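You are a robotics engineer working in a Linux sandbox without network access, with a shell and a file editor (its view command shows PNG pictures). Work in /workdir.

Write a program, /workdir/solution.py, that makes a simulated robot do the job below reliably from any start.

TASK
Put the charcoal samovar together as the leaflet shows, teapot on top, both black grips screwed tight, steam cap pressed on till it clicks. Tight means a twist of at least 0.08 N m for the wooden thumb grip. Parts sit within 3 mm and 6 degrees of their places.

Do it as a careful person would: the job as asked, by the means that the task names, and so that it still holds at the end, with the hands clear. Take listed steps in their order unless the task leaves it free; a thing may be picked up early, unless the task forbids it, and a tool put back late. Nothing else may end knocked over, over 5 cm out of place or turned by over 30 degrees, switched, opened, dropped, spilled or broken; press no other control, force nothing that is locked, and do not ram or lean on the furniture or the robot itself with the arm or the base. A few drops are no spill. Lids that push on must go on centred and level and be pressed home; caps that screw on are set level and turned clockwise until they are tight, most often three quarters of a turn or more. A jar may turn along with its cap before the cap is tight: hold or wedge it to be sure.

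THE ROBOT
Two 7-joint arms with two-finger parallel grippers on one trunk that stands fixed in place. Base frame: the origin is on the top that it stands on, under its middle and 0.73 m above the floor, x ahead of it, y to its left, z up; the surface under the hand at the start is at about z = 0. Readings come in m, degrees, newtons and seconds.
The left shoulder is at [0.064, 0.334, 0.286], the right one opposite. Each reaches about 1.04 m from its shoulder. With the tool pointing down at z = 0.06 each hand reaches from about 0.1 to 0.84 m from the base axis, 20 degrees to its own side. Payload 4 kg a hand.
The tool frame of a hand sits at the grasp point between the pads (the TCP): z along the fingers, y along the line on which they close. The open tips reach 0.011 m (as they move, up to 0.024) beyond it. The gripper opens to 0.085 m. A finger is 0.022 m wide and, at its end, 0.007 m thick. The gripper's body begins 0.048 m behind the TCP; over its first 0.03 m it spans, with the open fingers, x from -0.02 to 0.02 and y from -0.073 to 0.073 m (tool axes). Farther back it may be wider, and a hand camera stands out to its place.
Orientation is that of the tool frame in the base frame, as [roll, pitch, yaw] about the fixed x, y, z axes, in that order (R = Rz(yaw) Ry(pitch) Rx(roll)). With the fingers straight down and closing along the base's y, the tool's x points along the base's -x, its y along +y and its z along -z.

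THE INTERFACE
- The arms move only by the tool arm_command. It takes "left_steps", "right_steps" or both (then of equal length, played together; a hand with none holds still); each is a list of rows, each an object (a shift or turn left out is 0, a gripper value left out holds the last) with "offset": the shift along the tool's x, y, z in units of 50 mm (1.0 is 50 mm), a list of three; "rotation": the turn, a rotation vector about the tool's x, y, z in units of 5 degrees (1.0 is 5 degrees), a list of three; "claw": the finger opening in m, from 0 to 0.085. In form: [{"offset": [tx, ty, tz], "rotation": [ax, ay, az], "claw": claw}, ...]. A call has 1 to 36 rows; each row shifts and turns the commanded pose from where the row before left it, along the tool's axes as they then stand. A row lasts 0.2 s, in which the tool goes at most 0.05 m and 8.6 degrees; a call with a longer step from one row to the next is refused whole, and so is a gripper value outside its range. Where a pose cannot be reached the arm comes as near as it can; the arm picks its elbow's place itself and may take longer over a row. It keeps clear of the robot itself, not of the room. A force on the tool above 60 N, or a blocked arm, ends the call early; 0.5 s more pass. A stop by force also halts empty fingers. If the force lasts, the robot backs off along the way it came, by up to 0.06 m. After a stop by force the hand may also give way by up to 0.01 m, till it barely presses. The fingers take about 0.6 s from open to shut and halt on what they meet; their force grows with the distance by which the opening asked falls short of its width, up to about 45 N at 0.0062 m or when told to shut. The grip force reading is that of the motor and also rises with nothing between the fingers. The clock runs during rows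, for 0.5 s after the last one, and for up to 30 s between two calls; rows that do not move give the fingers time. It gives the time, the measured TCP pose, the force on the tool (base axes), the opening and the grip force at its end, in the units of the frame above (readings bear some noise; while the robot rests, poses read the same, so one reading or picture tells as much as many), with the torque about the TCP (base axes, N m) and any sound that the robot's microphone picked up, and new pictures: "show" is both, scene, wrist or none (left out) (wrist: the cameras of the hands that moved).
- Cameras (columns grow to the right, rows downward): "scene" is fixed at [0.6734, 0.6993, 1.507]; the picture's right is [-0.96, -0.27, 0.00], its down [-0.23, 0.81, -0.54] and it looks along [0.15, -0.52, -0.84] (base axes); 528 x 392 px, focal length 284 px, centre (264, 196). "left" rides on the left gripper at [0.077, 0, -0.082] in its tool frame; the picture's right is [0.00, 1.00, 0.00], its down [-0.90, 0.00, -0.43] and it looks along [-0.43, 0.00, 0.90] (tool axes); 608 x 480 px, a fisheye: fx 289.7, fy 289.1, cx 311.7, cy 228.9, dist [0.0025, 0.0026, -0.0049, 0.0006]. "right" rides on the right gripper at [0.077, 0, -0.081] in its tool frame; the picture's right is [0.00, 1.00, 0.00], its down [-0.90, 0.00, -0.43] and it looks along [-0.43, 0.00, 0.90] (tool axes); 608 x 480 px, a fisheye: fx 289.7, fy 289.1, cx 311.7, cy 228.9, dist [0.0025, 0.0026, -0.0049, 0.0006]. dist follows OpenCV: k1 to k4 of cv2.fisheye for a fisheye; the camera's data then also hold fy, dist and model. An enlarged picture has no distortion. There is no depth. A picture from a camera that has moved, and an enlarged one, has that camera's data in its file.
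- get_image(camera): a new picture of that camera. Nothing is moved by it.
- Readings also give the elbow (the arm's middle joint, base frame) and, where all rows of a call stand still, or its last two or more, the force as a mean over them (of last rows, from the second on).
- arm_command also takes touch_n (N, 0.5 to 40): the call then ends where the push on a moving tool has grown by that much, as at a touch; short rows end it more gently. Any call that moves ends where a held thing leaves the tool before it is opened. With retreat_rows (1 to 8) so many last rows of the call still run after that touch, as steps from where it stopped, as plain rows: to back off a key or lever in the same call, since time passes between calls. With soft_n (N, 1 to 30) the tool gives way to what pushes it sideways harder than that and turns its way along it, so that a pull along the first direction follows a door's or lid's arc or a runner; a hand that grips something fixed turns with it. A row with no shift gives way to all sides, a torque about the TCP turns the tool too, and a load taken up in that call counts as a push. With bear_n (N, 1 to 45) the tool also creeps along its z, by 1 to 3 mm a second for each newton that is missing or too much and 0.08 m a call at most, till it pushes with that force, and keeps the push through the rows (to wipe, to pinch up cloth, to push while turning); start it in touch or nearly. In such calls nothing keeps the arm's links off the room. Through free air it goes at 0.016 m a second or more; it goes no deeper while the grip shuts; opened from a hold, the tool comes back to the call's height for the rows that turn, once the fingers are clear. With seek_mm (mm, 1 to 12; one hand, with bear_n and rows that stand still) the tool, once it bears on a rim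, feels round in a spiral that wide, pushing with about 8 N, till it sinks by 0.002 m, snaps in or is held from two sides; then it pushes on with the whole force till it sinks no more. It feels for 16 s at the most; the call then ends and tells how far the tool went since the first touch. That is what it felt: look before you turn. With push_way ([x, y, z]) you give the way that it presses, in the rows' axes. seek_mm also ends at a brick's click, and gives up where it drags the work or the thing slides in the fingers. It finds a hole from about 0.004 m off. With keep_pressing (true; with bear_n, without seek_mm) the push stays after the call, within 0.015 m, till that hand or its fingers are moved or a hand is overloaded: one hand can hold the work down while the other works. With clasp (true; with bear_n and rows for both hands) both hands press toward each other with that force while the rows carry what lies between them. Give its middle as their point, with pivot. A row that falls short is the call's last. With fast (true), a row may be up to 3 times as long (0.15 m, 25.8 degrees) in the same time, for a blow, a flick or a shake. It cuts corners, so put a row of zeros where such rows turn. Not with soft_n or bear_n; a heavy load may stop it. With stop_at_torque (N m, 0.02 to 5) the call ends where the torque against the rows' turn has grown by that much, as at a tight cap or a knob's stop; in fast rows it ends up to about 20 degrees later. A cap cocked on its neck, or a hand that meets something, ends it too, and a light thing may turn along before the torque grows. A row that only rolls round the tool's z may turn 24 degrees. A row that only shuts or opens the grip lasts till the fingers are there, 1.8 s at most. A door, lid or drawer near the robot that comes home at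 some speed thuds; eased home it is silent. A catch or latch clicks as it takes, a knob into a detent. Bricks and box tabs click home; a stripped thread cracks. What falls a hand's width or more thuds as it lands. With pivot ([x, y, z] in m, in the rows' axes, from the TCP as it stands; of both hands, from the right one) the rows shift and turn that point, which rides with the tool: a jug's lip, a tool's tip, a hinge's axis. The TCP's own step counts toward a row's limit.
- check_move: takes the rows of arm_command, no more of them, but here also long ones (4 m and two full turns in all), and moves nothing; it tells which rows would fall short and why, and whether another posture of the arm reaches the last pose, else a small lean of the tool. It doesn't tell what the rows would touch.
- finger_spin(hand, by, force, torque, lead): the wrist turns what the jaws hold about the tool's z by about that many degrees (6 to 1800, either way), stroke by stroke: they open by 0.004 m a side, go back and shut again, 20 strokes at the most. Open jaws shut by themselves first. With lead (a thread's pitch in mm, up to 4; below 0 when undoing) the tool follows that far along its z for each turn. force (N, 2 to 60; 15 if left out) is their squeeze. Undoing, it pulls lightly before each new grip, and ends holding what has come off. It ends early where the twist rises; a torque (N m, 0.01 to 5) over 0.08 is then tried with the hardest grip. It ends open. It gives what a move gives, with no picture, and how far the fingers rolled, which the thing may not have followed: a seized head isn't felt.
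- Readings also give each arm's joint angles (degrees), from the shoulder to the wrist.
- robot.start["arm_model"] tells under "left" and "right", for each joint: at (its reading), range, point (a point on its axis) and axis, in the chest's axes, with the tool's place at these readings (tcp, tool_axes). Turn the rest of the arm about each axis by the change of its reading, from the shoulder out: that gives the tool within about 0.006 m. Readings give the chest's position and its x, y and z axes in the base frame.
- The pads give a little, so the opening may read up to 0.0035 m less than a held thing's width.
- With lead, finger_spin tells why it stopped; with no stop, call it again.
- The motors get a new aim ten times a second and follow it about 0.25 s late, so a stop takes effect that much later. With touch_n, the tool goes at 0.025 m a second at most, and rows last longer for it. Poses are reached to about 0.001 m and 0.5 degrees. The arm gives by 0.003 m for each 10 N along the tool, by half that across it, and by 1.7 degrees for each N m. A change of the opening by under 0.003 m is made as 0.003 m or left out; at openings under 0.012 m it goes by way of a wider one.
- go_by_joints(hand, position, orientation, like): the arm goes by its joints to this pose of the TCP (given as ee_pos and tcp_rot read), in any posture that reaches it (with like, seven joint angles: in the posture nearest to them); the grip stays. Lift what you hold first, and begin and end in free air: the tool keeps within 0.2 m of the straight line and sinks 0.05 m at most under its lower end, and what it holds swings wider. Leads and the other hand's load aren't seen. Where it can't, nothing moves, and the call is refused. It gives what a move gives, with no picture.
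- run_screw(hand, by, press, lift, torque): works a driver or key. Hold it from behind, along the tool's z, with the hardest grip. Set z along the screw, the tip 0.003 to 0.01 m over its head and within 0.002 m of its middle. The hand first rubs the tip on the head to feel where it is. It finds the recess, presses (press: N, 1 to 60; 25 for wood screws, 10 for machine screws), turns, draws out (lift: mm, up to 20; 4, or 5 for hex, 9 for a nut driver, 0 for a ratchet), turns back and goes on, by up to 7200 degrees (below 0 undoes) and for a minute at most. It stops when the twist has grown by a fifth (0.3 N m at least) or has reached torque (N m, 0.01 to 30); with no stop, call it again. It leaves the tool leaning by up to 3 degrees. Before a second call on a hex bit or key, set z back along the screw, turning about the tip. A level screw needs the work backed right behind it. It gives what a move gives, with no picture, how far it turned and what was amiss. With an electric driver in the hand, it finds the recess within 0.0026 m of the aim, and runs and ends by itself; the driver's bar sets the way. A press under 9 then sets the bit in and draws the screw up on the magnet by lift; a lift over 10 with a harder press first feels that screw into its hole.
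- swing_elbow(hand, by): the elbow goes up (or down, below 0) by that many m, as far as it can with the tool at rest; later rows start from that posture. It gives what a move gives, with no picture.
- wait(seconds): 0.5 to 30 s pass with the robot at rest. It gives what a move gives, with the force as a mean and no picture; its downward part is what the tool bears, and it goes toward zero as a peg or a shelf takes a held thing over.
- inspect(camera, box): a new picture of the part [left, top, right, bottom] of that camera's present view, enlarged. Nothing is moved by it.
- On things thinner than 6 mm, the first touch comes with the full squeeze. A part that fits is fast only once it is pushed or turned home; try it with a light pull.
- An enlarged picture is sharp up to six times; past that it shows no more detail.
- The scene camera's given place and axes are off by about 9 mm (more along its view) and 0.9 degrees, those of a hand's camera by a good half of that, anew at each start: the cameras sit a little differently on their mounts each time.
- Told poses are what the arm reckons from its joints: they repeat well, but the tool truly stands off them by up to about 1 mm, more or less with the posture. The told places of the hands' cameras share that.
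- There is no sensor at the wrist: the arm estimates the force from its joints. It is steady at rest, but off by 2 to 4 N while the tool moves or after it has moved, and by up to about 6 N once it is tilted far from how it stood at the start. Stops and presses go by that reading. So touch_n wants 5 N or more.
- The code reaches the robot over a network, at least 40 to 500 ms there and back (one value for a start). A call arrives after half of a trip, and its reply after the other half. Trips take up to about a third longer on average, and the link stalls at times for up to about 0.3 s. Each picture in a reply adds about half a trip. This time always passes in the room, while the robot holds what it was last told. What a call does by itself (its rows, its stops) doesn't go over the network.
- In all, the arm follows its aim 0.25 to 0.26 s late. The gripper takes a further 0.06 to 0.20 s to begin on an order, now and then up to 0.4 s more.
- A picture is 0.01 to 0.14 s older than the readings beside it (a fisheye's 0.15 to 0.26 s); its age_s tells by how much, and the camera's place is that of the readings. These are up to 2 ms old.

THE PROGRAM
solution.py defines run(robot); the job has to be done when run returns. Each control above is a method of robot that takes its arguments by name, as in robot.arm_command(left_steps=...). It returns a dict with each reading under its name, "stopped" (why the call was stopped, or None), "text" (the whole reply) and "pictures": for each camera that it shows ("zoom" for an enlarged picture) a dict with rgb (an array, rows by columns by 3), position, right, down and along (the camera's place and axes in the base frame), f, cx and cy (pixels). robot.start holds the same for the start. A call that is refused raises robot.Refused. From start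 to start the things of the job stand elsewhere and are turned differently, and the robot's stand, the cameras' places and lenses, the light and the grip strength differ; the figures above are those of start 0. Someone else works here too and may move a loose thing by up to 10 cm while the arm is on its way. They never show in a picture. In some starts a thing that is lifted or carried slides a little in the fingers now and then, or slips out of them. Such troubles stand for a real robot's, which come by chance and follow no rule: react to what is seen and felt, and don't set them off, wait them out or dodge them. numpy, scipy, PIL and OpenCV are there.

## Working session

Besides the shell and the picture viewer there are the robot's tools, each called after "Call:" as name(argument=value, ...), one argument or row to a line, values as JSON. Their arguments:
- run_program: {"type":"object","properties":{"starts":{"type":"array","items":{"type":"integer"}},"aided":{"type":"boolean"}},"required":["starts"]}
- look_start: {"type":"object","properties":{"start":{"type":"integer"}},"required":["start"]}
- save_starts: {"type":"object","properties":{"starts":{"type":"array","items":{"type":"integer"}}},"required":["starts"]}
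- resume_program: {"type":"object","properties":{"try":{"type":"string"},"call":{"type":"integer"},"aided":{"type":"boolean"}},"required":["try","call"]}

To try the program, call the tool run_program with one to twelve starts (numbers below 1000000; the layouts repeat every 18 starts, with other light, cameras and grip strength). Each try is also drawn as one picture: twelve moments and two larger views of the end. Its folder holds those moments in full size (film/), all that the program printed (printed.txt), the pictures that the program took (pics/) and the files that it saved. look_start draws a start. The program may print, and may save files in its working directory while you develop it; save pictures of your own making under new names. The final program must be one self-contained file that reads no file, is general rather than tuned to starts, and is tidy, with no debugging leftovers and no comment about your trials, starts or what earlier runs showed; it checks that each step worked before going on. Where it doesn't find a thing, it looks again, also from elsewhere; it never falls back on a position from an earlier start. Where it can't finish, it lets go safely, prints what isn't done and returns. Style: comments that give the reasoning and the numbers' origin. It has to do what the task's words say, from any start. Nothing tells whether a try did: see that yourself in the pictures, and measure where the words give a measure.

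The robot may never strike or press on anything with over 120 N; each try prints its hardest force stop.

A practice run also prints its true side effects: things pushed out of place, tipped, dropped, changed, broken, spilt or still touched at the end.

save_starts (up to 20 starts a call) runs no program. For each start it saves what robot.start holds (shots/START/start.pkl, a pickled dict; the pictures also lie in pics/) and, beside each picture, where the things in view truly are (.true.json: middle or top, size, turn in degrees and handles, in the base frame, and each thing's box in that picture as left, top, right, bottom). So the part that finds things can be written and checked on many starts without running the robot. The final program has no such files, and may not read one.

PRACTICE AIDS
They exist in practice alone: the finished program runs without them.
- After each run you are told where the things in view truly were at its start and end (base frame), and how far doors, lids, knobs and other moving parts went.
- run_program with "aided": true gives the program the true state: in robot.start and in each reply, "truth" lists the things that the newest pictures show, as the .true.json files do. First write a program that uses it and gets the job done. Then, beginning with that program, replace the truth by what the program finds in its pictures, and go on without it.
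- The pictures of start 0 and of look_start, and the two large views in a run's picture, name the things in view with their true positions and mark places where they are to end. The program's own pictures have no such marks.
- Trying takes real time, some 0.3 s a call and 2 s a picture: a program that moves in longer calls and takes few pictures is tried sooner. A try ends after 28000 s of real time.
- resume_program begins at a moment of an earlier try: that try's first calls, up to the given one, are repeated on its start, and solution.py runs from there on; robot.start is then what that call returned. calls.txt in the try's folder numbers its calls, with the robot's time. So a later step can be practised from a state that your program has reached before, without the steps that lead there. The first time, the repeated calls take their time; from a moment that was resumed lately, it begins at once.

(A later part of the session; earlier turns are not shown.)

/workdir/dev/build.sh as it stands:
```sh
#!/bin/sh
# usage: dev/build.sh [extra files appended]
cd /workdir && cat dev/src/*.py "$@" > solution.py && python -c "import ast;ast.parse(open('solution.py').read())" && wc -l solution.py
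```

```bash
cd /workdir && cat dev/src/50_arm.py dev/src/60_scene.py dev/src/65_eyes.py
```

```text
# ---------------------------------------------------------------- one arm

UPPER_ARM, FOREARM, WRIST = 0.4209, 0.3144, 0.3096  # from the joints' places in robot.start["arm_model"]


def lean_of(tools):
    return angle_between(tools[..., :3, 2], -Z)


def lean_and_yaw(poses):
    """Splits tool poses into the swing from straight down (a rotation vector) and the heading of x before it."""
    x, z = poses[..., :3, 0], poses[..., :3, 2]
    return (unit(np.cross(-Z, z)) * angle_between(-Z, z)[..., None],
            heading(x + x[..., 2:] / (1.0001 - z[..., 2:]) * (z - Z)))


def tool_pose(position, yaw, lean=np.zeros(3)):
    return shift(position) @ turn(lean) @ standing((0, 0, 0), yaw + np.pi) @ DOWN


class Arm:
    def __init__(self, robot, side):
        self.robot, self.side = robot, side
        start = robot.start
        chest = frame(np.transpose(start["chest axes"]), start["chest position"])
        self.shoulder = carry(chest, start["arm_model"][side]["point"][1])
        self.lens = start["pictures"][side]
        self.fix = np.eye(4)  # the camera's true place in its told axes
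        self.load = self.held = None  # the part in the fingers, and its pose in the tool's axes
        # Home lies beside the work and above the leaflet, with every joint far from its end.
        outward = np.sign(self.shoulder[1]) * 25 * DEG
        self.home = tool_pose(self.shoulder + 0.42 * level(outward) + 0.085 * Z, outward)
        self.note(start)

    def note(self, reply):
        self.reply, self.opening = reply, reply[self.side + "_opening"]
        axes = Rotation.from_euler("xyz", reply[self.side + "_tcp_rot"], degrees=True).as_matrix()
        self.pose = frame(axes, reply[self.side + "_ee_pos"])
        return reply["stopped"]

    def posture(self, poses):
        """With the elbow up: the span from shoulder to wrist, the wrist's bearing and bend, and the tool's roll."""
        wrist = poses[..., :3, 3] - WRIST * poses[..., :3, 2] - self.shoulder
        span, bearing = np.linalg.norm(wrist, axis=-1), heading(wrist)
        pitch = np.arcsin(wrist[..., 2] / span) - np.arccos(
            np.clip((span ** 2 + FOREARM ** 2 - UPPER_ARM ** 2) / (2 * span * FOREARM), -1, 1))
        forearm = np.cos(pitch)[..., None] * level(bearing) + np.sin(pitch)[..., None] * Z
        return span, bearing, angle_between(forearm, poses[..., :3, 2]), wrap(lean_and_yaw(poses)[1] - bearing)

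    def strain(self, poses):
        """How near tool poses come to the joints' ends: 0 at ease, about 1 at a limit, infinite beyond it."""
        span, _, bend, roll = self.posture(poses)
        # The elbow's range gives spans of 0.25 to 0.735 m; the wrist bends by 117 and rolls by 175 degrees.
        room = np.array([(span - 0.26) / 0.05, (0.725 - span) / 0.04, (115 * DEG - bend) / (12 * DEG),
                         (165 * DEG - np.abs(roll)) / (80 * DEG)])
        return np.where((room > 0).all(0), (np.maximum(1 - room, 0) ** 2).sum(0), np.inf)

    def rows(self, poses):
        steps = inverse(np.array([self.pose, *poses[:-1]])) @ poses
        return [{"offset": list(offset / 0.05), "rotation": list(vector / (5 * DEG))}
                for offset, vector in zip(steps[:, :3, 3], rotation_vector(steps))]

    def command(self, rows, **options):
        return self.note(self.robot.arm_command(**{self.side + "_steps": rows}, **options))

    def can_follow(self, poses):
        return "fall short" not in self.robot.check_move(**{self.side + "_steps": self.rows(poses)})["text"]

    def curve(self, goal, count, first=np.zeros(3), second=np.zeros(3)):
        """Poses from here to goal along a cubic curve, whose two control points are pulled off the straight line."""
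        u = np.linspace(0, 1, count)[:, None]
        ends = np.array([self.pose, goal])
        (here, there), (leans, yaws), (_, bearings, _, rolls) = ends[:, :3, 3], lean_and_yaw(ends), self.posture(ends)
        position = here + u * (there - here) + 3 * u * (1 - u) * ((1 - u) * first + u * second)
        # Going by the wrist's roll, not by the shorter way round, keeps the last joint off its end.
        sweep = wrap(yaws[1] - yaws[0])
        if abs(sweep) > 20 * DEG:
            sweep = rolls[1] - rolls[0] + wrap(bearings[1] - bearings[0])
        return tool_pose(position, yaws[0] + u[:, 0] * sweep, leans[0] + u * (leans[1] - leans[0]))

    def follow(self, path, pace=0.04, **options):
        """Runs along a dense path, at most pace (m) and 7.5 degrees to a row. Returns why it was stopped, if it was."""
        steps = inverse(path[:-1]) @ path[1:]
        effort = np.cumsum([0, *np.maximum(np.linalg.norm(steps[:, :3, 3], axis=1) / pace,
                                           np.linalg.norm(rotation_vector(steps), axis=1) / (7.5 * DEG))])
        ends = np.linspace(0, effort[-1], int(effort[-1] / 31) + 2)
        for begin, end in zip(ends, ends[1:]):
            # Two slower rows ease each end of a call, and two that stand still let the arm settle.
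            count = int(end - begin) + 3
            speed = np.minimum(np.minimum(np.arange(1, count + 1), np.arange(count, 0, -1)), 3)
            marks = np.searchsorted(effort, begin + (end - begin) * np.cumsum(speed) / speed.sum() - 1e-9)
            if self.command(self.rows(path[marks]) + [{}] * 2, **options):
                return self.reply["stopped"]
        return None

    def slide(self, goal, pace=0.02, **options):
        """Goes straight to goal."""
        return self.follow(self.curve(goal, 1000), pace, **options)

    def fingers(self, opening):
        self.command([{"claw": float(min(opening, OPEN))}])

    def unwind(self):
        """Goes home by the joints, into the posture with the elbow up and the wrist's roll in mid range."""
        angles = Rotation.from_matrix(self.home[:3, :3]).as_euler("xyz", degrees=True)
        self.note(self.robot.go_by_joints(hand=self.side, position=list(self.home[:3, 3]), orientation=list(angles),
                                          like=[-25, 15, 0, 80, 0, 85, 0]))

    def view(self, picture):
        view = View(picture, self.fix)
        hide_hand(view, self.opening)
        # The camera's told place is steadier than the tool's reading.
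        self.pose = view.told @ inverse(MOUNT)
        return view

    def glance(self):
        return self.view(self.robot.get_image(camera=self.side)["pictures"][self.side])

    def look(self, point, radius):
        """An enlarged picture of the ball of that radius round point."""
        x, y, z = carry(inverse(self.pose @ MOUNT @ self.fix), point)
        # The fisheye maps angles off its axis evenly to pixels; a box under 102 px would show no more detail.
        middle = [self.lens["cx"], self.lens["cy"]] + self.lens["f"] * np.arctan2(np.hypot(x, y), z) * unit([x, y])
        half = np.clip(1.08 * self.lens["f"] * np.arctan2(radius, np.linalg.norm([x, y, z])), 51, 220)
        middle = np.clip(middle, half, np.array(self.lens["rgb"].shape[1::-1]) - half)
        box = [int(v) for v in (*(middle - half), *(middle + half))]
        return self.view(self.robot.inspect(camera=self.side, box=box)["pictures"]["zoom"])


# ---------------------------------------------------------------- the table, and ways across it

class Scene:
    """What is known to stand where, and how an arm gets about among it."""

    def __init__(self, robot):
        self.robot, self.random = robot, np.random.default_rng(0)
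        self.arms = [Arm(robot, "left"), Arm(robot, "right")]
        self.body, self.parts = samovar_set()
        self.board, self.peg, self.leaflet = furnishings()
        # The robot's own feet: one under each shoulder, and its mast at the origin.
        self.posts = [Thing("post", Shape([rod((0, 0, 0), (0, 0, 340), 52)]), shift(place * (1, 1, 0)))
                      for place in (np.zeros(3), *(arm.shoulder for arm in self.arms))]

    def things(self, *but):
        """All that stands somewhere known, apart from the board."""
        loads = [arm.load for arm in self.arms]
        return [thing for thing in (self.body, *self.parts, self.peg, self.leaflet, *self.posts)
                if thing.pose is not None and thing not in (*but, *loads)]

    def gap(self, points, things):
        """The least distance of each group of points (last two axes) from the things, up to FAR."""
        flat = points.reshape(-1, 3)
        gap, low, high = np.full(len(flat), FAR), flat.min(0), flat.max(0)
        for thing in things:
            if np.linalg.norm(thing.middle - np.clip(thing.middle, low, high)) < thing.shape.radius + FAR:
                gap = np.minimum(gap, thing.shape.distance(carry(inverse(thing.pose), flat)))
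        return gap.reshape(points.shape[:-1]).min(-1)

    def ground(self, points, margin=2 * MM):
        """The height of the table or the board under points; the board counts as margin wider."""
        if self.leaflet.pose is None:  # until the tallest thing has been found, it may stand anywhere
            return np.full(points.shape[:-1], self.leaflet.shape.high[2])
        return BOARD_TOP * (np.abs(carry(inverse(self.board.pose), points)[..., :2]) < BOARD_HALF + margin).all(-1)

    def height(self, points):
        """The least height of each group of points over the ground."""
        return (points[..., 2] - self.ground(points)).min(-1)

    def route(self, arm, goal):
        """Clear curves to goal, as the pulls on their control points, the shortest first."""
        outline = hand_points(arm.opening, 14)
        if arm.load:
            outline = np.concatenate([outline, carry(arm.held, arm.load.shape.cloud)])
        random = np.random.default_rng(0)
        across = (goal[:3, 3] - arm.pose[:3, 3]) * (1, 1, 0) / 3
        choices = []
        for size in np.linspace(0, 1, 160):
            # Most curves rise first and come down last; some also bow sideways, round what is too tall to cross.
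            bow = size * random.normal(0, 0.14, 3) * (1, 1, 0)
            pulls = [bow + size * (random.normal(0, 0.04, 3) + random.uniform(0, 0.45) * Z)
                     + random.uniform(0, min(1, 4 * size)) * sign * across for sign in (-1, 1)]
            path = arm.curve(goal, 40, *pulls)
            run = np.cumsum([0, *np.linalg.norm(np.diff(path[:, :3, 3], axis=0), axis=1)])
            strain = arm.strain(path[2:])
            if np.isfinite(strain).all():
                choices.append((run[-1] + 0.05 * strain.mean(), pulls, path, run))
        for _, pulls, path, run in sorted(choices, key=lambda choice: choice[0]):
            points = carry(path, outline)
            gap = np.minimum(self.gap(points, self.things()), self.height(points))
            # A way keeps 25 mm off everything, except where its ends are nearer than that.
            needed = np.minimum(np.minimum(gap[0] + 0.25 * run, gap[-1] + 0.25 * (run[-1] - run)) - 2 * MM, 25 * MM)
            if (gap >= needed).all():
                yield pulls

    def travel(self, arm, goal, onward=()):
        """Takes the hand to goal by a clear way, if it can go on from there through the poses onward."""
        for other in self.arms:
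            if other is not arm and np.linalg.norm(other.pose[:3, 3] - other.home[:3, 3]) > 0.03:
                self.go_home(other)
        for pulls in itertools.islice(self.route(arm, goal), 4):
            if arm.can_follow(np.array([*arm.curve(goal, 21, *pulls)[1:], *onward])):
                if arm.follow(arm.curve(goal, 1500, *pulls)):
                    raise Trouble(f"the {arm.side} arm was stopped: {arm.reply['stopped']}")
                return True
        return False

    def step_back(self):
        """Takes both hands from their start, level and over everything, to near home, and sets the joints in order."""
        for arm in self.arms:
            arm.follow(arm.curve(frame(arm.pose[:3, :3], arm.home[:3, 3] * (1, 0.8, 1)), 500))
            arm.unwind()

    def go_home(self, arm):
        if not self.travel(arm, arm.home):
            raise Trouble(f"the {arm.side} arm finds no way home")

    def reach(self, arm, goal, onward=()):
        """Like travel, but where no way leads there from here, it tries again from home with the joints unwound."""
        if self.travel(arm, goal, onward):
            return True
        self.go_home(arm)
        if not arm.load:
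            arm.unwind()
        return self.travel(arm, goal, onward)

    def vantage(self, point, distance, radius=0.02, arms=None, unlike=()):
        """Takes a camera to where it sees a ball round point from about that distance; returns its arm.

        It looks as nearly straight down as is easy, and at least 25 degrees otherwise than the views in unlike.
        """
        random, count, choices = self.random, 1500, []
        for arm in arms or self.arms:
            slant = random.uniform(0, 50 * DEG, count)
            back = np.sin(slant)[:, None] * level(random.uniform(0, 2 * np.pi, count)) + np.outer(np.cos(slant), Z)
            eyes = point + back * distance * random.uniform(0.9, 1.3, (count, 1))
            lean = random.normal(0, 12 * DEG, (count, 3)) * (1, 1, 0) + 0.5 * np.cross(-Z, -back)
            tools = tool_pose(eyes, heading(point - arm.shoulder) + random.uniform(-2.4, 2.4, count), lean)
            tools = tools @ shift(-MOUNT[:3, 3])
            # The picture is free from about 20 degrees outward of the fingers' line to 30 inward, where they show.
            x, y, z = np.einsum("nij,ni->jn", tools[:, :3, :3], -back)
            spare = np.minimum(25 * DEG - np.abs(np.arctan2(x, z) + 5 * DEG), 40 * DEG - np.abs(np.arctan2(y, z)))
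            good = (spare > min(radius / distance, 18 * DEG)) & (self.height(carry(tools, [0.03 * Z])) > 0.015)
            for view in unlike:
                good &= angle_between(back, view.camera[:3, 3] - point) > 25 * DEG
            tools, eyes = tools[good], eyes[good]
            cost = (arm.strain(tools) + (slant[good] / (35 * DEG)) ** 2 + (lean_of(tools) / (50 * DEG)) ** 2
                    + 4 * np.linalg.norm(eyes - point, axis=1) + 1.5 * apart(tools[:, :3, 3], arm.pose[:3, 3])
                    + 0.2 * np.linalg.norm(rotation_vector(inverse(arm.pose) @ tools), axis=1))
            choices += [(c, arm, tool, eye) for c, tool, eye in zip(cost, tools, eyes) if np.isfinite(c)]
        others = [thing for thing in self.things() if np.linalg.norm(thing.middle - point) > 0.01]
        choices = sorted(choices, key=lambda choice: choice[0])[:150]
        for k, (cost, arm, tool, eye) in enumerate(choices):
            sight = self.gap(np.linspace(point + 0.04 * unit(eye - point), eye, 25), others)
            choices[k] = (cost + 60 * max(min(radius, FAR) - sight, 0), arm, tool)
        clear = ((arm, tool) for _, arm, tool in sorted(choices, key=lambda choice: choice[0])
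                 if self.gap(carry(tool, hand_points(arm.opening, 14)), self.things()) > 20 * MM)
        for arm, tool in itertools.islice(clear, 6):
            if self.reach(arm, tool):
                return arm
        raise Trouble("no place to look from is within reach")


# ---------------------------------------------------------------- keeping track of things by sight

def spread(across, up, tilt, spin):
    """How far a thing may be off: in mm across and along its axis, in degrees of tilt and about its axis."""
    return np.array([across * MM, across * MM, up * MM, tilt * DEG, tilt * DEG, spin * DEG])


class Eyes(Scene):
    def aim(self, views, thing, pose):
        """Tells the views which things stand in the way of one that is looked for at pose."""
        middle = carry(pose, thing.shape.middle)
        placed = [(other, other.pose) for other in self.things(thing)]
        placed += [(arm.load, arm.pose @ arm.held) for arm in self.arms if arm.load not in (None, thing)]
        for view in views:
            eye, view.blockers = view.camera[:3, 3], []
            for other, at in placed:
                centre = carry(at, other.shape.middle)
                nearest = eye + np.clip((centre - eye) @ (middle - eye) / np.sum((middle - eye) ** 2), 0, 1) * (middle - eye)
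                if len(other.shape.bands) and np.linalg.norm(centre - nearest) < other.shape.radius + thing.shape.radius:
                    view.blockers.append((other.shape, inverse(view.camera) @ at))

    def refit(self, thing, views, pose, allowed, reach=0.0, pivot=None):
        """Fits a thing near pose. With reach, its place in the last view is first searched for that far around."""
        self.aim(views, thing, pose)
        pivot = pose @ shift(thing.shape.middle[2] * Z) if pivot is None else pivot
        starts = [np.zeros(6)]
        for guess in search(thing.shape, views[-1], [pose], reach, 0.6 * MM, 1) if reach else ():
            moved = (carry(guess, thing.shape.middle) - carry(pose, thing.shape.middle)) @ pivot[:3, :3]
            starts.append(np.r_[moved, 0, 0, 0])
        return max((fit(thing.shape, views, pose, allowed, COARSE + FINE, pivot, x) for x in starts),
                   key=lambda match: match.share)

    def calibrate(self, arm):
        """Measures how the arm's camera sits on its mount, from four views of the open body."""
        body, views, seen = self.body, [], []
        top = carry(body.pose, 0.18 * Z)
        outward = heading(top - arm.shoulder)
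        # Rolling the hand shows the mount's sideways error and tilt; shifting it shows the error in its roll.
        for roll, beside in ((-100, 0.04), (-10, -0.05), (10, 0.05), (100, -0.04)):
            yaw = outward + roll * DEG
            position = top + 0.12 * Z + beside * level(yaw + np.pi / 2)
            position -= max(0, apart(position, arm.shoulder) - 0.6) * level(outward)
            if self.reach(arm, tool_pose(position, yaw)):
                view = arm.look(top - 0.02 * Z, 0.125)
                match = self.refit(body, [view], body.pose, spread(15, 15, 1.5, 3), 30 * MM)
                if match.share > 0.5:
                    views.append(view)
                    seen.append(inverse(view.camera) @ match.pose)
        if len(views) < 3:
            raise Trouble(f"the {arm.side} camera does not make out the body")

        def place(x, view):
            return inverse(view.told @ nudge(x[6:])) @ body.pose @ nudge(x[:6])

        marks = np.array([(0, 0, 200), (0, 70, 165), (70, -40, 165), (-70, -40, 165)]) * MM
        allowed = np.r_[spread(20, 0, 0, 5), spread(8, 12, 1, 1)]
        x = allowed * least_squares(lambda u: np.r_[u, np.ravel([
            carry(place(allowed * u, view), marks) - carry(pose, marks) for view, pose in zip(views, seen)]) / (0.3 * MM)],
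            np.zeros(12)).x
        x = solve(body.shape, views, place, allowed, FINE, x)[0]
        arm.fix, body.pose = nudge(x[6:]), body.pose @ nudge(x[:6])

    def check(self, arm, thing, allowed, reach=6 * MM, also=()):
        """Looks at a thing from where the hand is. If it is still there, its pose is brought up to date."""
        view = arm.look(thing.middle, thing.shape.radius + 12 * MM)
        match = self.refit(thing, [*also, view], thing.pose, allowed, reach)
        if match.share > 0.45:
            thing.pose = match.pose
        return match.share > 0.45

    def check_load(self, arm):
        """Measures how the part lies in the fingers: the pads fix it along y, but it may slide and tip between them."""
        part = arm.load
        pose = arm.pose @ arm.held
        view = arm.look(carry(pose, part.shape.middle), part.shape.radius + 8 * MM)
        pivot = arm.pose @ shift((tip_reach(arm.opening) - 5 * MM) * Z)
        allowed = np.r_[np.array([2, 0.5, 1]) * MM, np.array([0.2, 3, 0.5]) * DEG]
        match = self.refit(part, [view], arm.pose @ arm.held, allowed, 5 * MM, pivot)
        if match.share < 0.35:
            raise Trouble("it is not seen in the fingers")
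        arm.held = inverse(arm.pose) @ match.pose
        return view
```

```bash
cd /workdir && cat dev/src/67_find.py dev/src/70_plan.py dev/src/80_task.py
```

```text
# ---------------------------------------------------------------- finding things

# The ground on which parts are looked for, in the board's axes, at about the height of a part's middle.
FIELD = np.stack(np.meshgrid(np.arange(-0.56, 0.56, CELL), np.arange(-0.27, 0.27, CELL), [0.022]), -1)[:, :, 0]


class Finder(Eyes):
    def get_bearings(self):
        """Finds the body, measures both cameras' mounts on it, then finds the board and the leaflet."""
        seen = [(arm, arm.view(arm.lens)) for arm in self.arms]
        self.step_back()
        seen += [(arm, arm.glance()) for arm in self.arms]
        self.find_body([view for _, view in seen])
        for arm in self.arms:
            self.calibrate(arm)
            seen.append((arm, arm.glance()))
        for arm, view in seen:
            view.camera = view.told @ arm.fix
        views = [view for _, view in seen]
        self.board.pose = self.find_flat(self.board, BOARD_CORNERS, np.arange(0, 180, 5) * DEG, views)
        self.leaflet.pose = self.find_flat(self.leaflet, LEAFLET_CORNERS, np.arange(0, 360, 8) * DEG, views)

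    def find_body(self, views):
        """The body is the one tall brass thing: all pictures are less pale just inside its wall than just outside."""
        body, tried, ring = self.body, [], level(np.arange(12) * 30 * DEG)

        def wall(width):
            return [np.concatenate([r * ring + h * Z for h in (0.09, 0.15)]) for r in (0.08 + width, 0.071 - width)]

        for _ in range(4):
            pose = roughly(views, wall, [0], BOARD_TOP, tried[:-1])
            tried.append(pose[:3, 3])
            arm = self.vantage(carry(pose, 0.15 * Z), 0.26, 0.12)
            view = arm.look(carry(pose, 0.15 * Z), 0.16)
            match = max((fit(body.shape, [view], guess, spread(15, 10, 1, 5))
                         for guess in search(body.shape, view, pose @ spins(36), 0.06, 2.5 * MM, 8)),
                        key=lambda match: match.merit)
            if match.share > 0.5:
                body.pose = standing((*match.pose[:2, 3], BOARD_TOP), heading(match.pose[:3, 0]))
                return
            views = [*views, arm.glance()]
        raise Trouble("the body is not found")

    def find_flat(self, thing, corners, yaws, views):
        """Finds the board or the leaflet, and looks at it from elsewhere until another look changes nothing."""
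        pose, near = None, []
        for _ in range(4):
            last, pose = pose, roughly(views, lambda width: border(corners * MM, width), yaws, 0)
            if last is not None and apart(carry(pose, thing.shape.middle), carry(last, thing.shape.middle)) < 0.03:
                return fit(thing.shape, views, pose, spread(10, 0, 0, 2), COARSE + FINE, pose).pose
            near.append(self.vantage(carry(pose, thing.shape.middle), 0.42, 0.15, unlike=near).glance())
            views.append(near[-1])
        raise Trouble(f"the {thing.name} is not found")

    def proposals(self, view):
        """Which cells of the field a whole picture shows well, and the spots there that nothing known explains."""
        to_camera, ground = inverse(view.camera), carry(self.board.pose, FIELD)
        known = covered(view, [carry(to_camera @ thing.pose, cloud) for thing in self.things()
                               for cloud in thing.shape.clouds], 2)
        pixels = view.project(ground)
        shown = sample(view.free * ~known, pixels, cv2.INTER_NEAREST) > 0
        # A spot near the picture's border or the fingers is left for a view that shows the whole of it.
        whole = sample(cv2.erode(view.free, np.ones((41, 41), np.uint8)), pixels, cv2.INTER_NEAREST) > 0
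        near = shown & whole & (angle_between(view.camera[:3, 3] - ground, Z) < 40 * DEG)
        return near, [(contrast, ground[tuple(cell)], radius)
                      for contrast, cell, radius in blobs(sample(log_colours(view.rgb, 0.7), pixels), shown) if near[tuple(cell)]]

    def find(self, wanted, around=None):
        """Looks over the table, from around outward, until the wanted things have been found."""
        ground = carry(self.board.pose, FIELD)
        beyond = np.linalg.norm(np.maximum(np.abs(FIELD[..., :2]) - BOARD_HALF, 0), axis=2)
        likely = np.exp(-beyond / 0.04) * (1 if around is None else np.exp(-apart(ground, around) / 0.1))
        for faintest, distance in ((0.2, 0.33), (0.12, 0.27), (0.07, 0.3)):
            unseen = likely.copy()
            for _ in range(10):
                if all(thing.pose is not None for thing in wanted):
                    return
                taken = self.gap(ground[::4, ::4, None] + np.outer([0, 0.06, 0.12], Z), self.things()) < 0.02
                unseen *= ~np.kron(taken, np.ones((4, 4), bool))[:len(unseen)]
                worth = cv2.GaussianBlur(unseen, (0, 0), 0.07 / CELL) * (unseen > 0) * self.random.uniform(0.9, 1, unseen.shape)
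                point = ground[np.unravel_index(worth.argmax(), worth.shape)]
                unseen[apart(ground, point) < 0.04] = 0
                arm = self.vantage(point, distance, 0.1)
                view, tried = arm.glance(), []
                near, spots = self.proposals(view)
                unseen[near] = 0
                while any(thing.pose is None for thing in wanted):
                    spots = [spot for spot in spots if spot[0] > faintest and all(apart(spot[1], p) > 0.02 for p in tried)]
                    if not spots or len(tried) > 11:
                        break
                    _, point, radius = spots[0]
                    tried.append(point)
                    if self.identify(arm, point, radius):
                        spots = self.proposals(view)[1]

    def settled(self, thing, pose, eye):
        """The pose slid along the line of sight until the thing rests on the board, or on the table beside it."""
        ray = carry(pose, thing.shape.middle) - eye
        for height in (BOARD_TOP, 0):
            there = shift(ray * (height - carry(pose, thing.shape.cloud)[:, 2].min()) / ray[2]) @ pose
            borne = self.ground(carry(there, thing.shape.middle), 6 * MM) > 0
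            points = carry(there, thing.shape.cloud)
            if borne if height else (points[:, 2] - self.ground(points, -4 * MM)).min() > -4 * MM:
                yield there

    def rest_fit(self, thing, views, pose, widths=COARSE + FINE, spacing=5):
        """Fits a thing that rests on the ground: one that stands flat has a known height and no tilt."""
        flat = abs(pose[2, 2]) > np.cos(2 * DEG)
        allowed = spread(4, 0.3, 0.3, 0) if flat else spread(4, 2, 8, 0)
        pivot = shift(carry(pose, thing.shape.middle))
        if not thing.round:
            allowed[5] = 8 * DEG
        elif not flat:
            allowed[3:] = 8 * DEG
        return fit(thing.shape, views, pose, allowed, widths, pivot, spacing=spacing)

    def guesses(self, thing, view, point, upright):
        """Roughly fitted ways in which the thing may stand, or else lie or lean, so that it covers point."""
        shape, eye = thing.shape, view.camera[:3, 3]
        if upright:
            ways = spins(1 if thing.round else 36)
        else:
            ways = np.array([swing(Z, axis) for axis in directions(110)[1:]])
            ways = (ways[:, None] @ (spins(1) if thing.round else spins(10)[:10 // len(thing.turns)])).reshape(-1, 4, 4)
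        poses = shift(point) @ ways @ shift(-shape.middle)
        self.aim([view], thing, poses[0])
        blur = 1 * MM if shape.radius < 0.02 else 2 * MM if shape.radius < 0.05 else 3 * MM
        found = search(shape, view, poses, shape.radius * 0.8 + 6 * MM, blur, 3 if upright else 5)
        if upright:
            found = [standing(pose[:3, 3], heading(pose[:3, 0])) for pose in found]
        return [self.rest_fit(thing, [view], there, (8, 6, 4, 3, 2, 1.5), 9) for pose in found
                for there in self.settled(thing, pose, eye)]

    def covers(self, thing, view, pose, point):
        """Whether most of the thing would be in the picture, and in front of point or near it."""
        pixels = view.project(carry(pose, thing.shape.cloud))
        beside = -cv2.pointPolygonTest(cv2.convexHull(pixels.astype(np.float32)), view.project(point), True)
        return view.sees(pixels).mean() > 0.6 and beside < 8 * MM * view.f / np.linalg.norm(point - view.camera[:3, 3])


# ---------------------------------------------------------------- choosing a grasp

HOVER = 60 * MM  # the hand looks from this far over its grasp: the tips then clear the tallest part by 40 mm
TAKE_SPARE, LEAVE_SPARE = 14 * MM, 8 * MM  # how much wider than the part the fingers come and go
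MOST_LEAN = 63 * DEG  # beyond this the wrist would touch the table

Target = namedtuple("Target", "poses any_spin entry drop lean is_seat")
Plan = namedtuple("Plan", "cost arm grasp width target")


def grasp_table(part):
    """Ways to pinch a part: tool poses in its axes, widths, costs, and families that differ only on the pad."""
    lean, across, deep = (v.ravel() for v in np.meshgrid(np.arange(-170, 181, 10), np.arange(-9, 10, 3) * MM,
                                                         np.arange(-4, 14) * MM))
    table = []
    for number, hold in enumerate(part.holds):
        width = hold.width * MM
        tip = tip_reach(width)
        line = np.outer(np.arange(hold.low + 0.25, hold.high, 0.5), Z * MM)
        aside = shift(hold.x * MM * X) @ hold.turns
        tools = (shift(line.mean(0)) @ turn(np.outer(lean * DEG, Y)) @ DOWN
                 @ shift(np.column_stack([across, 0 * deep, deep - tip])))
        x, _, z = np.moveaxis(carry(inverse(tools), line), -1, 0)
        # bite is the length (mm) of the held stretch that lies on the pad; near the pad's edge it counts less.
        bite = 0.5 * np.clip(np.minimum(PAD_HALF - np.abs(x), tip - z) / (2.5 * MM), 0, 1).sum(1)
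        room = [part.shape.distance(carry(aside[0] @ tools, tip_points(width) + ahead * Z).reshape(-1, 3))
                .reshape(len(tools), -1).min(1) for ahead in (0, 1 * MM)]
        good = (bite >= min(2.5, 0.9 * (hold.high - hold.low))) & (room[0] > 1 * MM)
        cost = (5 / np.clip(bite, 1, 10) + 0.15 * (room[1] < 1 * MM) + 12 * np.abs(across) + 8 * np.abs(deep)
                + 1.5 * number)
        for k, spin in enumerate(aside):
            table.append((spin @ tools[good], np.full(good.sum(), width), cost[good],
                          (number * 100 + k) * 1000 + lean[good]))
    return [np.concatenate(column) for column in zip(*table)]


def tools_at(target, grasps):
    """The tool's pose for each grasp (rows) as it lets go at each of the target's poses (columns)."""
    if target.any_spin:
        grasps = standing((0, 0, 0), np.pi / 2 - heading(grasps[:, :3, 1])) @ grasps
    return raised(target.poses, target.drop)[None] @ grasps[:, None]


class Planner(Finder):
    def __init__(self, robot):
        super().__init__(robot)
        self.grasps = {part: grasp_table(part) for part in self.parts}
        self.refused = []  # (arm, pose) that the arm turned out not to reach

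    def awkwardness(self, arm, tools, lift):
        """The cost of tool poses that the hand has to come down to from lift above."""
        cost = (arm.strain(tools) + arm.strain(raised(tools, lift))) / 2 + (lean_of(tools) / (35 * DEG)) ** 2
        for other, pose in self.refused:
            if other is arm:
                alike = np.abs((tools - pose) * (1, 1, 1, 8)).max((-1, -2)) < 0.35
                cost = np.where(alike, np.inf, cost)
        return cost

    def tightness(self, tool, width, spare, lift, part):
        """The cost of how near the hand comes to other things on its way down to tool; infinite if it touches."""
        wide = min(width + spare, OPEN)
        points = np.concatenate([carry(tool, hand_points(width, 6)),
                                 *carry(raised(tool, np.linspace(0, lift, 4)), hand_points(wide, 6))])
        gap = self.gap(points, self.things(part))
        return np.inf if min(gap, self.height(points)) < 0.8 * MM else 4 * MM / (gap + 1 * MM)

    def placing(self, arm, part, grasp, width, target):
        """The best of the target's poses for this grasp, as its cost and the tool's pose."""
        tools = tools_at(target, grasp[None])[0]
        costs = self.awkwardness(arm, tools, target.entry + 15 * MM) + np.where(lean_of(tools) > target.lean, np.inf, 0)
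        if arm.load:
            costs += 0.15 * np.linalg.norm(rotation_vector(inverse(arm.pose) @ tools), axis=1)
        best = np.inf, None
        for tried, k in enumerate(np.argsort(costs)[:24]):
            if costs[k] + 0.13 < best[0] and (arm.load or tried < 2 or best[1] is None):
                cost = costs[k] + self.tightness(tools[k], width, LEAVE_SPARE, target.entry + 15 * MM, part)
                best = min(best, (cost, tools[k]), key=lambda choice: choice[0])
        return best

    def plan_for(self, part, target):
        """The best arm and grasp to take the part from where it is to the target, or None."""
        grasps, widths, costs, families = self.grasps[part]
        keep = np.flatnonzero(lean_of(part.pose @ grasps) < MOST_LEAN)
        at_goal = tools_at(target._replace(poses=target.poses[:1]), grasps[keep])[:, 0]
        fine = lean_of(at_goal) <= target.lean
        keep, at_goal = keep[fine], at_goal[fine]
        for width in np.unique(widths[keep]):
            these = widths[keep] == width
            lowest = np.minimum(*(self.height(carry(tools, tip_points(width)))
                                  for tools in (part.pose @ grasps[keep[these]], at_goal[these])))
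            costs = costs.copy()
            costs[keep[these]] += np.where(lowest < 1.3 * MM, np.inf, 0.6 * MM / np.maximum(lowest, 1 * MM))
        keep = keep[np.argsort(costs[keep])]
        keep = keep[np.unique(families[keep], return_index=True)[1]]
        choices = []
        for arm in self.arms if len(keep) else ():
            taking = costs[keep] + self.awkwardness(arm, part.pose @ grasps[keep], HOVER)
            taking += 0.3 * np.linalg.norm(arm.pose[:3, 3] - part.pose[:3, 3])
            leaving = self.awkwardness(arm, tools_at(target, grasps[keep]), target.entry + 15 * MM).min(1)
            choices += [(a + b, a, arm, g) for a, b, g in zip(taking, leaving, keep) if np.isfinite(a + b)]
        plans = []
        # The costly check of the whole hand goes to the likeliest choices only, until eight have passed it.
        for least, taking, arm, g in sorted(choices, key=lambda choice: choice[0])[:200]:
            if len(plans) == 8 or any(least + 0.3 > plan.cost for plan in plans):
                break
            hand = carry(grasps[g], hand_points(widths[g] + 3 * MM, 6))
            cost = taking + self.tightness(part.pose @ grasps[g], widths[g], TAKE_SPARE, HOVER, part)
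            if np.isfinite(cost) and part.shape.distance(hand).min() > 0.3 * MM:
                cost += self.placing(arm, part, grasps[g], widths[g], target)[0]
                if np.isfinite(cost):
                    plans.append(Plan(cost, arm, grasps[g], widths[g], target))
        return min(plans, key=lambda plan: plan.cost, default=None)

    def seat_target(self, part):
        return Target(part.seats(), part.round, part.entry, part.drop, part.lean + 4 * DEG, True)

    def rest_target(self, part, lying=False):
        """Free places on the board from which an arm can take the part to its seat with the tool upright."""
        grid = np.stack(np.meshgrid(np.arange(-0.4, 0.41, 0.02), np.arange(-0.11, 0.12, 0.02), [BOARD_TOP]), -1)
        spots = carry(self.board.pose, grid.reshape(-1, 3))
        ring = level(np.arange(12) * 30 * DEG)
        room = self.gap(spots[:, None] + np.concatenate([r * ring + h * Z for h in (0.015, 0.08, 0.13)
                                                         for r in (0.01, part.shape.radius + 0.02)]), self.things(part))
        seat = part.seats()[0, :3, 3] + (part.entry + 0.05) * Z
        ease = [sum(arm.strain(tool_pose(p, heading(p - arm.shoulder))) for p in (spots + 0.03 * Z, seat))
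                for arm in self.arms]
        cost = np.minimum(np.min(ease, 0), 9) + 30 * MM / np.maximum(room, 0.1 * MM) + 2 * apart(spots, part.middle)
        chosen = []
        while len(chosen) < 5:
            chosen.append(spots[cost.argmin()])
            cost[apart(spots, chosen[-1]) < 0.07] += 9
        ways = turn(np.outer([1, -1], Y * 90 * DEG)) if lying else np.eye(4)[None]
        ways = ways @ shift(-part.shape.middle[2] * Z)
        ways = raised(ways, -carry(ways, part.shape.cloud)[..., 2].min(1))
        poses = shift(np.array(chosen))[:, None, None] @ spins(12)[:, None] @ ways
        return Target(poses.reshape(-1, 4, 4), True, 30 * MM, 0, MOST_LEAN, False)

    def plan(self, part):
        """Straight to its seat if one grasp suits both ends; else stood on the board, or first laid on its side."""
        plan = self.plan_for(part, self.seat_target(part)) or self.plan_for(part, self.rest_target(part))
        if not plan and part.round and part.pose[2, 2] < -0.3:
            plan = self.plan_for(part, self.rest_target(part, lying=True))
        if not plan:
            raise Trouble("no grasp is within reach")
        return plan


# ---------------------------------------------------------------- the job

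TOUCH = 7  # N: the force reading is off by up to 4 N while the tool moves


class Job(Planner):
    def take(self, part):
        """Picks the part up, and returns the plan that the grasp was chosen for."""
        plan = self.plan(part)
        arm = plan.arm
        tool = part.pose @ plan.grasp
        if arm.opening < OPEN - 2 * MM:
            arm.fingers(OPEN)
        if not self.reach(arm, raised(tool, HOVER), [tool]):
            self.refused.append((arm, tool))
            raise Trouble("the arm does not get there")
        upright = part.pose[2, 2] > np.cos(3 * DEG)
        if not self.check(arm, part, spread(3, 0.3, 0.3, 0 if part.round else 3) if upright else spread(3, 3, 3, 3)):
            raise Trouble("it is no longer where it was")
        tool = part.pose @ plan.grasp
        arm.fingers(plan.width + TAKE_SPARE)
        arm.slide(raised(tool, 18 * MM))
        if arm.slide(tool, 4 * MM, touch_n=10):
            arm.slide(raised(arm.pose, HOVER))
            raise Trouble("the fingers met something on the way down")
        arm.fingers(0)
        if not -4 * MM < arm.opening - plan.width < 2 * MM:
            self.let_go(arm, plan.width, HOVER)
            raise Trouble("the fingers did not close on it")
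        arm.load, arm.held = part, inverse(arm.pose) @ part.pose
        arm.slide(raised(arm.pose, HOVER), 15 * MM)
        return plan

    def let_go(self, arm, width, lift):
        if arm.load:
            arm.load.pose = arm.pose @ arm.held
        arm.load = None
        arm.fingers(width + LEAVE_SPARE)
        arm.slide(raised(arm.pose, lift))
        arm.fingers(OPEN)

    def bring(self, arm, width, target):
        """Carries the load to just over the target; returns the tool's pose for letting go there."""
        part, lift = arm.load, target.entry + 15 * MM
        tool = self.placing(arm, part, inverse(arm.held), width, target)[1]
        if tool is None or not self.reach(arm, raised(tool, lift), [tool]):
            raise Trouble("no way leads to its place")
        close = self.check_load(arm)
        if target.is_seat:
            if not self.check(arm, part.host, spread(1.5, 0.5, 0.3, 1), also=[close]):
                raise Trouble(f"the {part.host.name} is no longer where it was")
            target = self.seat_target(part)
        tools = tools_at(target, inverse(arm.held)[None])[0]
        return tools[np.abs(tools - tool).sum((1, 2)).argmin()]

    def lower(self, arm, tool, entry, beyond):
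        """Lowers the load until it touches, at most beyond the tool pose; returns how far above that it stopped."""
        arm.slide(raised(tool, entry + 3 * MM))
        arm.slide(raised(tool, -beyond), 1.5 * MM, touch_n=TOUCH)
        return arm.pose[2, 3] - tool[2, 3]
```

```bash
cd /workdir && cat dev/e7.py dev/e8.py dev/hooks.py dev/truthscene.py dev/resume.sh
```

```text
def ft(arm): return arm.reply[arm.side+'_ft_force'],arm.reply[arm.side+'_ft_torque']
def tests(J):
    robot=J.robot; arm=J.arms[1]; cover,lg,rg,cap=J.parts[1:5]
    arm.fingers(0); top=carry(cap.pose,17.5*MM*Z)
    T=tool_pose(top+(tip_reach(0)+3*MM)*Z,lean_and_yaw(arm.pose)[1]); arm.slide(T)
    arm.slide(raised(T,-15*MM),1*MM,touch_n=7); print('  touch cap top at',(arm.pose[2,3]-T[2,3])*1e3+3)
    for f in (10,15,20,25,30,35,40,45):
        arm.command([{}]*5,bear_n=f); print('  bear',f,(arm.pose[:3,3]-T[:3,3])*1e3+[0,0,3],ft(arm))
        if 'click' in arm.reply['text']: print(arm.reply['text'][-300:]); break
    arm.slide(raised(T,45*MM)); arm.fingers(OPEN)
    J.check(arm,cap,spread(2,3,2,0)); print('CAP',delta(cap.seats()[0],cap.pose))
    for g in (lg,rg):
        P=carry(g.pose,11*MM*Z)+tip_reach(.023)*Z; bearing=heading(P-arm.shoulder); start=tool_pose(P,bearing+90*DEG)
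        arm.slide(raised(arm.pose,.02)); arm.slide(raised(start,.05)); J.check(arm,g,spread(2,1,.2,0)); print(g.name,g.pose[:3,3]*1e3)
        start[:2,3]=g.pose[:2,3]
        arm.fingers(.031); arm.slide(start)
        if g is lg:
            for k in range(5):
                arm.fingers(0); f0=ft(arm); arm.command([{'rotation':[0,0,4]}]*9+[{}]); print(' stroke',k,f0,ft(arm),arm.reply['right_gripper_force'],delta(start,arm.pose)); arm.fingers(.031); arm.slide(start)
            J.check(arm,g,spread(2,1,.2,0)); print(g.name,g.pose[:3,3]*1e3)
        arm.fingers(0); base=None
        for k in range(40 if g is lg else 10):
            arm.command([{'rotation':[0,0,.8 if g is lg else .4]},{}]); print('  ',k,ft(arm),arm.opening,delta(start,arm.pose))
            tz=arm.reply['right_ft_torque'][2]
            if k==1: base=tz
            if k>1 and abs(tz-base)>.2: break
        arm.fingers(.031); J.check(arm,g,spread(2,1,.2,0)); print(g.name,g.pose[:3,3]*1e3)
        arm.slide(raised(arm.pose,.05))
    arm.fingers(OPEN)
    J.check(arm,cover,spread(1,1,.3,3))
_bring=Job.bring
def bring(self,arm,width,target):
    part,lift=arm.load,target.entry+15*MM
    if part.name!='brewing teapot': return _bring(self,arm,width,target)
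    tool=self.placing(arm,part,inverse(arm.held),width,target)[1]
    side=raised(tool,lift)@shift(0.1*Y*np.sign((arm.shoulder-tool[:3,3])@tool[:3,1]))
    print('reach',self.reach(arm,side,[raised(tool,lift),tool])); self.check_load(arm)
    self.check(arm,part.host,spread(1.5,.5,.3,0))
    tool=tools_at(self.seat_target(part),inverse(arm.held)[None])[0,0]; arm.slide(raised(tool,lift)); self.check_load(arm)
    return tools_at(self.seat_target(part),inverse(arm.held)[None])[0,0]
Job.bring=bring
def run(robot):
    robot=Counted(robot); J=Job(robot)
    if not restore(J):
        seed(J,robot.start['truth'])
        for arm in J.arms:
            arm.follow(arm.curve(shift(arm.home[:3,3]*(1,.8,1))@frame(arm.pose[:3,:3]),500)); arm.unwind()
        for arm in J.arms:
            J.calibrate(arm); print(arm.side,'fix',delta(np.eye(4),arm.fix),'body',J.body.pose[:3,3]*1e3)
    tests(J)
    for part in J.parts:
        if part.mounted or part.name=='tap key': continue
        save_state(J,part.name)
        for attempt in range(4):
          try:
                plan=J.take(part); arm=plan.arm; tg=plan.target
                print('  opening %.1f'%(arm.opening*1e3))
                tool=J.bring(arm,plan.width,tg)
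                h=J.lower(arm,tool,tg.entry,0 if tg.drop else 6*MM)
                print('  lowered: height %.1f'%(h*1e3),'lateral',(arm.pose[:2,3]-tool[:2,3])*1e3)
                if tg.is_seat and 'grip' in part.name: screw(J,arm,part,'left' in part.name)
                if tg.is_seat and part.name=='steam cap':
                    for f in (10,15,20,25,35,45):
                        arm.command([{}]*6,bear_n=f); print('  bear',f,(arm.pose[:3,3]-tool[:3,3])*1e3,ft(arm))
                        if 'click' in arm.reply['text']: print(arm.reply['text']); break
                J.let_go(arm,plan.width,HOVER)
                if tg.is_seat:
                    part.pose=raised(part.pose,-tg.drop)
                    J.check(arm,part,spread(2,3,2,0 if part.round else 3))
                    print('  SEATED',delta(part.seats()[np.abs(part.seats()-part.pose).sum((1,2)).argmin()],part.pose))
                    part.mounted=True
                    break
                J.check(arm,part,spread(2,.3,.3,0))
          except Trouble as e:
            print('TROUBLE',part.name,e)
            if any(a.load for a in J.arms): return
            for a in J.arms:
                for t in robot.get_image(camera=a.side)['truth']:
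                    if t['name']==part.name: part.pose=truth_pose(t,part)
    for a in J.arms: J.go_home(a)
def keepfish(name,view,**extra):
    return keep(name,view,dist=view.dist,scale=view.scale,**extra)
_view=Arm.view
def view(self,picture):
    v=_view(self,picture); v.side=self.side
    if v.dist is not None: v.name=keepfish('glance_'+self.side,v,truth=getattr(self.robot,'last',self.robot.start).get('truth'))
    return v
Arm.view=view
_vant=Scene.vantage
def vantage(self,point,distance,*a,**k):
    t=time.process_time(); arm=_vant(self,point,distance,*a,**k); eye=(arm.pose@MOUNT)[:3,3]
    print('t %.0f VANTAGE %s pt %s d %.2f slant %.0f lean %.0f roll %.0f cpu %.1f'%(arm.reply['time'],arm.side,point,np.linalg.norm(eye-point),angle_between(eye-point,Z)/DEG,lean_of(arm.pose)/DEG,arm.posture(arm.pose)[3]/DEG,time.process_time()-t))
    return arm
Scene.vantage=vantage
_prop=Finder.proposals
def proposals(self,view):
    r=_prop(self,view); print('   spots',' '.join('%.2f/%d'%(s[0],s[2]*1e3) for s in r[1][:8])); return r
Finder.proposals=proposals
def identify(self,arm,point,radius):
    v=arm.look(point,max(.06,2*radius+.02)); T=self.robot.last['truth']
    state=[(t.name,t.pose) for t in self.things()]+[('board',self.board.pose)]
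    n=keep('spot',v,point=point,radius=radius,truth=T,things=state)
    for t in sorted(T,key=lambda t:apart(t['centre'],point)):
        c=[p for p in self.parts if p.pose is None and (p.name==t['name'] or 'grip' in p.name and 'grip' in t['name'])]
        if c and apart(t['centre'],point)<c[0].shape.radius and not any(p.pose is not None and apart(p.middle,t['centre'])<.01 for p in self.parts):
            c[0].pose=truth_pose(t,c[0]); c[0].t=t; c[0].v=v; print('  ',n,t['name'],'off %.0f'%(apart(t['centre'],point)*1e3),t['tilt']); return True
    print('  ',n,'nothing',point); return False
Finder.identify=identify
def run(robot):
    robot=Counted(robot); J=Job(robot)
    J.get_bearings()
    for t in robot.start['truth']:
        th={'charcoal samovar':J.body,'samovar board':J.board,'samovar leaflet':J.leaflet}.get(t['name'])
        if th:
            P=truth_pose(t,th); print('TRUTH',t['name'],delta(P,th.pose))
            if th is J.leaflet and apart(P[:3,3],th.pose[:3,3])>.03: th.pose=P
    print('fix',[delta(np.eye(4),a.fix) for a in J.arms])
    save_state(J,'bearings')
    J.find(J.parts)
    print('FOUND t',max(a.reply['time'] for a in J.arms),'cpu',time.process_time()-_T0,'missing',[p.name for p in J.parts if p.pose is None])
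    for p in J.parts:
        if p.pose is not None and p.t['tilt']:
            vs=[p.v]
            for k in range(2):
                arm=J.vantage(p.middle,.2,p.shape.radius,unlike=vs); vs.append(arm.look(p.middle,p.shape.radius+.02))
                print(keep('second_'+p.name,vs[-1],truth=robot.last['truth'],things=[(t.name,t.pose) for t in J.things()]+[('board',J.board.pose)]))


# ======== development hooks
import pickle, time, traceback
np.set_printoptions(precision=2, suppress=True, linewidth=200)
_LOG=open('log.txt','w'); _print=print
def print(*a): _print(*a,file=_LOG,flush=True)
_N=[0]; _T0=time.process_time()
def draw(view,shape,pose,im=None,sp=6):
    im=view.rgb.copy() if im is None else im
    p,px,ac,l,o=view.outline(shape,inverse(view.camera)@pose,sp)
    if len(p):
        s,off=view.crossings(px,ac,3); g=(s*np.exp(-.5*off**2)).max(1)
        for q,k in zip(px,g): cv2.circle(im,(int(q[0]*8),int(q[1]*8)),8,(0,255,0) if k>.4 else (255,0,255),-1,cv2.LINE_AA,3)
    return im
def keep(name,view,shape=None,pose=None,**extra):
    _N[0]+=1; n='%03d_%s'%(_N[0],name.replace(' ','_'))
    im=view.rgb if shape is None else draw(view,shape,pose)
    cv2.imwrite(n+'.jpg',im[...,::-1],[cv2.IMWRITE_JPEG_QUALITY,88])
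    pickle.dump(dict(png=cv2.imencode('.png',view.rgb)[1],free=cv2.imencode('.png',view.free)[1],told=view.told,camera=view.camera,f=view.f,centre=view.centre,pose=pose,**extra),open(n+'.pkl','wb'))
    return n
def delta(a,b,shape=None):
    d=inverse(a)@b
    if shape is not None: m=shift(shape.middle[2]*Z); d=inverse(m)@d@m
    return '%s %s'%(np.round(d[:3,3]*1e3,1),np.round(rotation_vector(d)/DEG,1))
_refit=Eyes.refit
def refit(self,thing,views,pose,allowed,reach=0.0,pivot=None):
    m=_refit(self,thing,views,pose,allowed,reach,pivot)
    held=[(a.load.name,a.pose@a.held) for a in self.arms if a.load]
    n=keep(('held_' if pivot is not None else '')+thing.name,views[-1],thing.shape,m.pose,prior=pose,pivot=pivot,allowed=allowed,share=m.share,things=[(t.name,t.pose) for t in self.things()],held=held)
    d=delta(pose,m.pose,thing.shape) if pivot is None else delta(pivot,m.pose@inverse(pose)@pivot)
    print('  %s share %.2f len %.0f d %s'%(n,m.share,m.length,d))
    return m
Eyes.refit=refit
_note=Arm.note
def note(self,reply):
    r=_note(self,reply)
    extra=[k+': '+str(v) for k,v in reply.items() if not k.startswith(('left_','right_','chest','left joints','right joints','stopped in')) and k not in('time','text','stopped','pictures','truth','arm_model')]
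    if r or extra: print('    t',reply['time'],self.side,'STOP',(r or '')[:90],extra,'F',reply[self.side+'_ft_force'],'op',self.opening)
    return r
Arm.note=note
_plan=Planner.plan
def plan(self,part):
    p=_plan(self,part); T=part.pose@p.grasp
    print('t %.0f cpu %.0f PLAN %s %s cost %.2f w %.0f lean %.0f tip %s %s'%(max(a.reply['time'] for a in self.arms),time.process_time()-_T0,part.name,p.arm.side,p.cost,p.width*1e3,lean_of(T)/DEG,np.round(carry(p.grasp,[0,0,tip_reach(p.width)])*1e3),'seat' if p.target.is_seat else 'rest'))
    return p
Planner.plan=plan
def save_state(J,tag):
    st=dict(fix=[a.fix for a in J.arms],things={t.name:(t.pose,getattr(t,'mounted',0)) for t in (J.body,*J.parts,J.board,J.peg,J.leaflet)},calls=_CALLS[0],start={k:v for k,v in _START[0].items() if k!='pictures'},lens={a.side:{**a.lens,'rgb':np.zeros(a.lens['rgb'].shape[:2]+(0,),np.uint8)} for a in J.arms})
    pickle.dump(st,open('state_%03d_%s.pkl'%(_CALLS[0],tag.replace(' ','_')),'wb'))
_CALLS=[0]; _START=[None]
class Counted:
    def __init__(s,robot):
        s.r=robot; s.start=robot.start; s.Refused=robot.Refused; s.truth={}
        if 'STATE' in globals():
            s.start={**STATE['start'],**robot.start,'pictures':STATE['lens']}; _CALLS[0]=STATE['calls']
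        _START[0]=s.last=s.start
    def __getattr__(s,n):
        f=getattr(s.r,n)
        def g(**k):
            _CALLS[0]+=1; r=f(**k); s.last=r
            return r
        return g
def restore(J):
    if 'STATE' not in globals(): return False
    for a,f in zip(J.arms,STATE['fix']): a.fix=f
    for t in (J.body,*J.parts,J.board,J.peg,J.leaflet): t.pose,t.mounted=STATE['things'][t.name]
    return True
NAMES={'tap key':'tap key','ring cover':'ring cover','steam cap':'steam cap','chimney damper':'chimney damper','teapot crown':'teapot crown','brewing teapot':'brewing teapot','leaf infuser':'leaf infuser','teapot cover':'teapot cover'}
def truth_pose(t,thing):
    yaw=t['yaw']*DEG; c=np.array(t['centre'])
    if t['name']=='charcoal samovar': return standing(c*[1,1,0]-0.03*level(yaw-np.pi/2)+[0,0,.012],yaw)
    if t['name']=='samovar board': return standing(c*[1,1,0],yaw)
    if t['name']=='samovar leaflet': return standing(c*[1,1,0]+0.0965*level(yaw-np.pi/2),yaw)
    T=standing(c,yaw)@turn(X*t['tilt']*DEG)@shift(-thing.shape.middle)
    if t['tilt']==0: T[2,3]=round(T[2,3]/.012)*.012
    return T
def seed(scene,truth):
    grips=[p for p in scene.parts if 'grip' in p.name]
    for t in truth:
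        n=t['name']
        if n=='wooden thumb grip': th=grips.pop(0)
        else: th={'charcoal samovar':scene.body,'samovar board':scene.board,'samovar leaflet':scene.leaflet,**{p.name:p for p in scene.parts}}.get(n)
        if th: th.pose=truth_pose(t,th)
#!/bin/sh
# usage: dev/resume.sh STATE.pkl extra files
S=$1; shift
python -c "import base64,sys;print('import pickle,base64\nSTATE=pickle.loads(base64.b64decode(%r))'%base64.b64encode(open('$S','rb').read()))" > /tmp/state.py
/workdir/dev/build.sh /tmp/state.py "$@"
```

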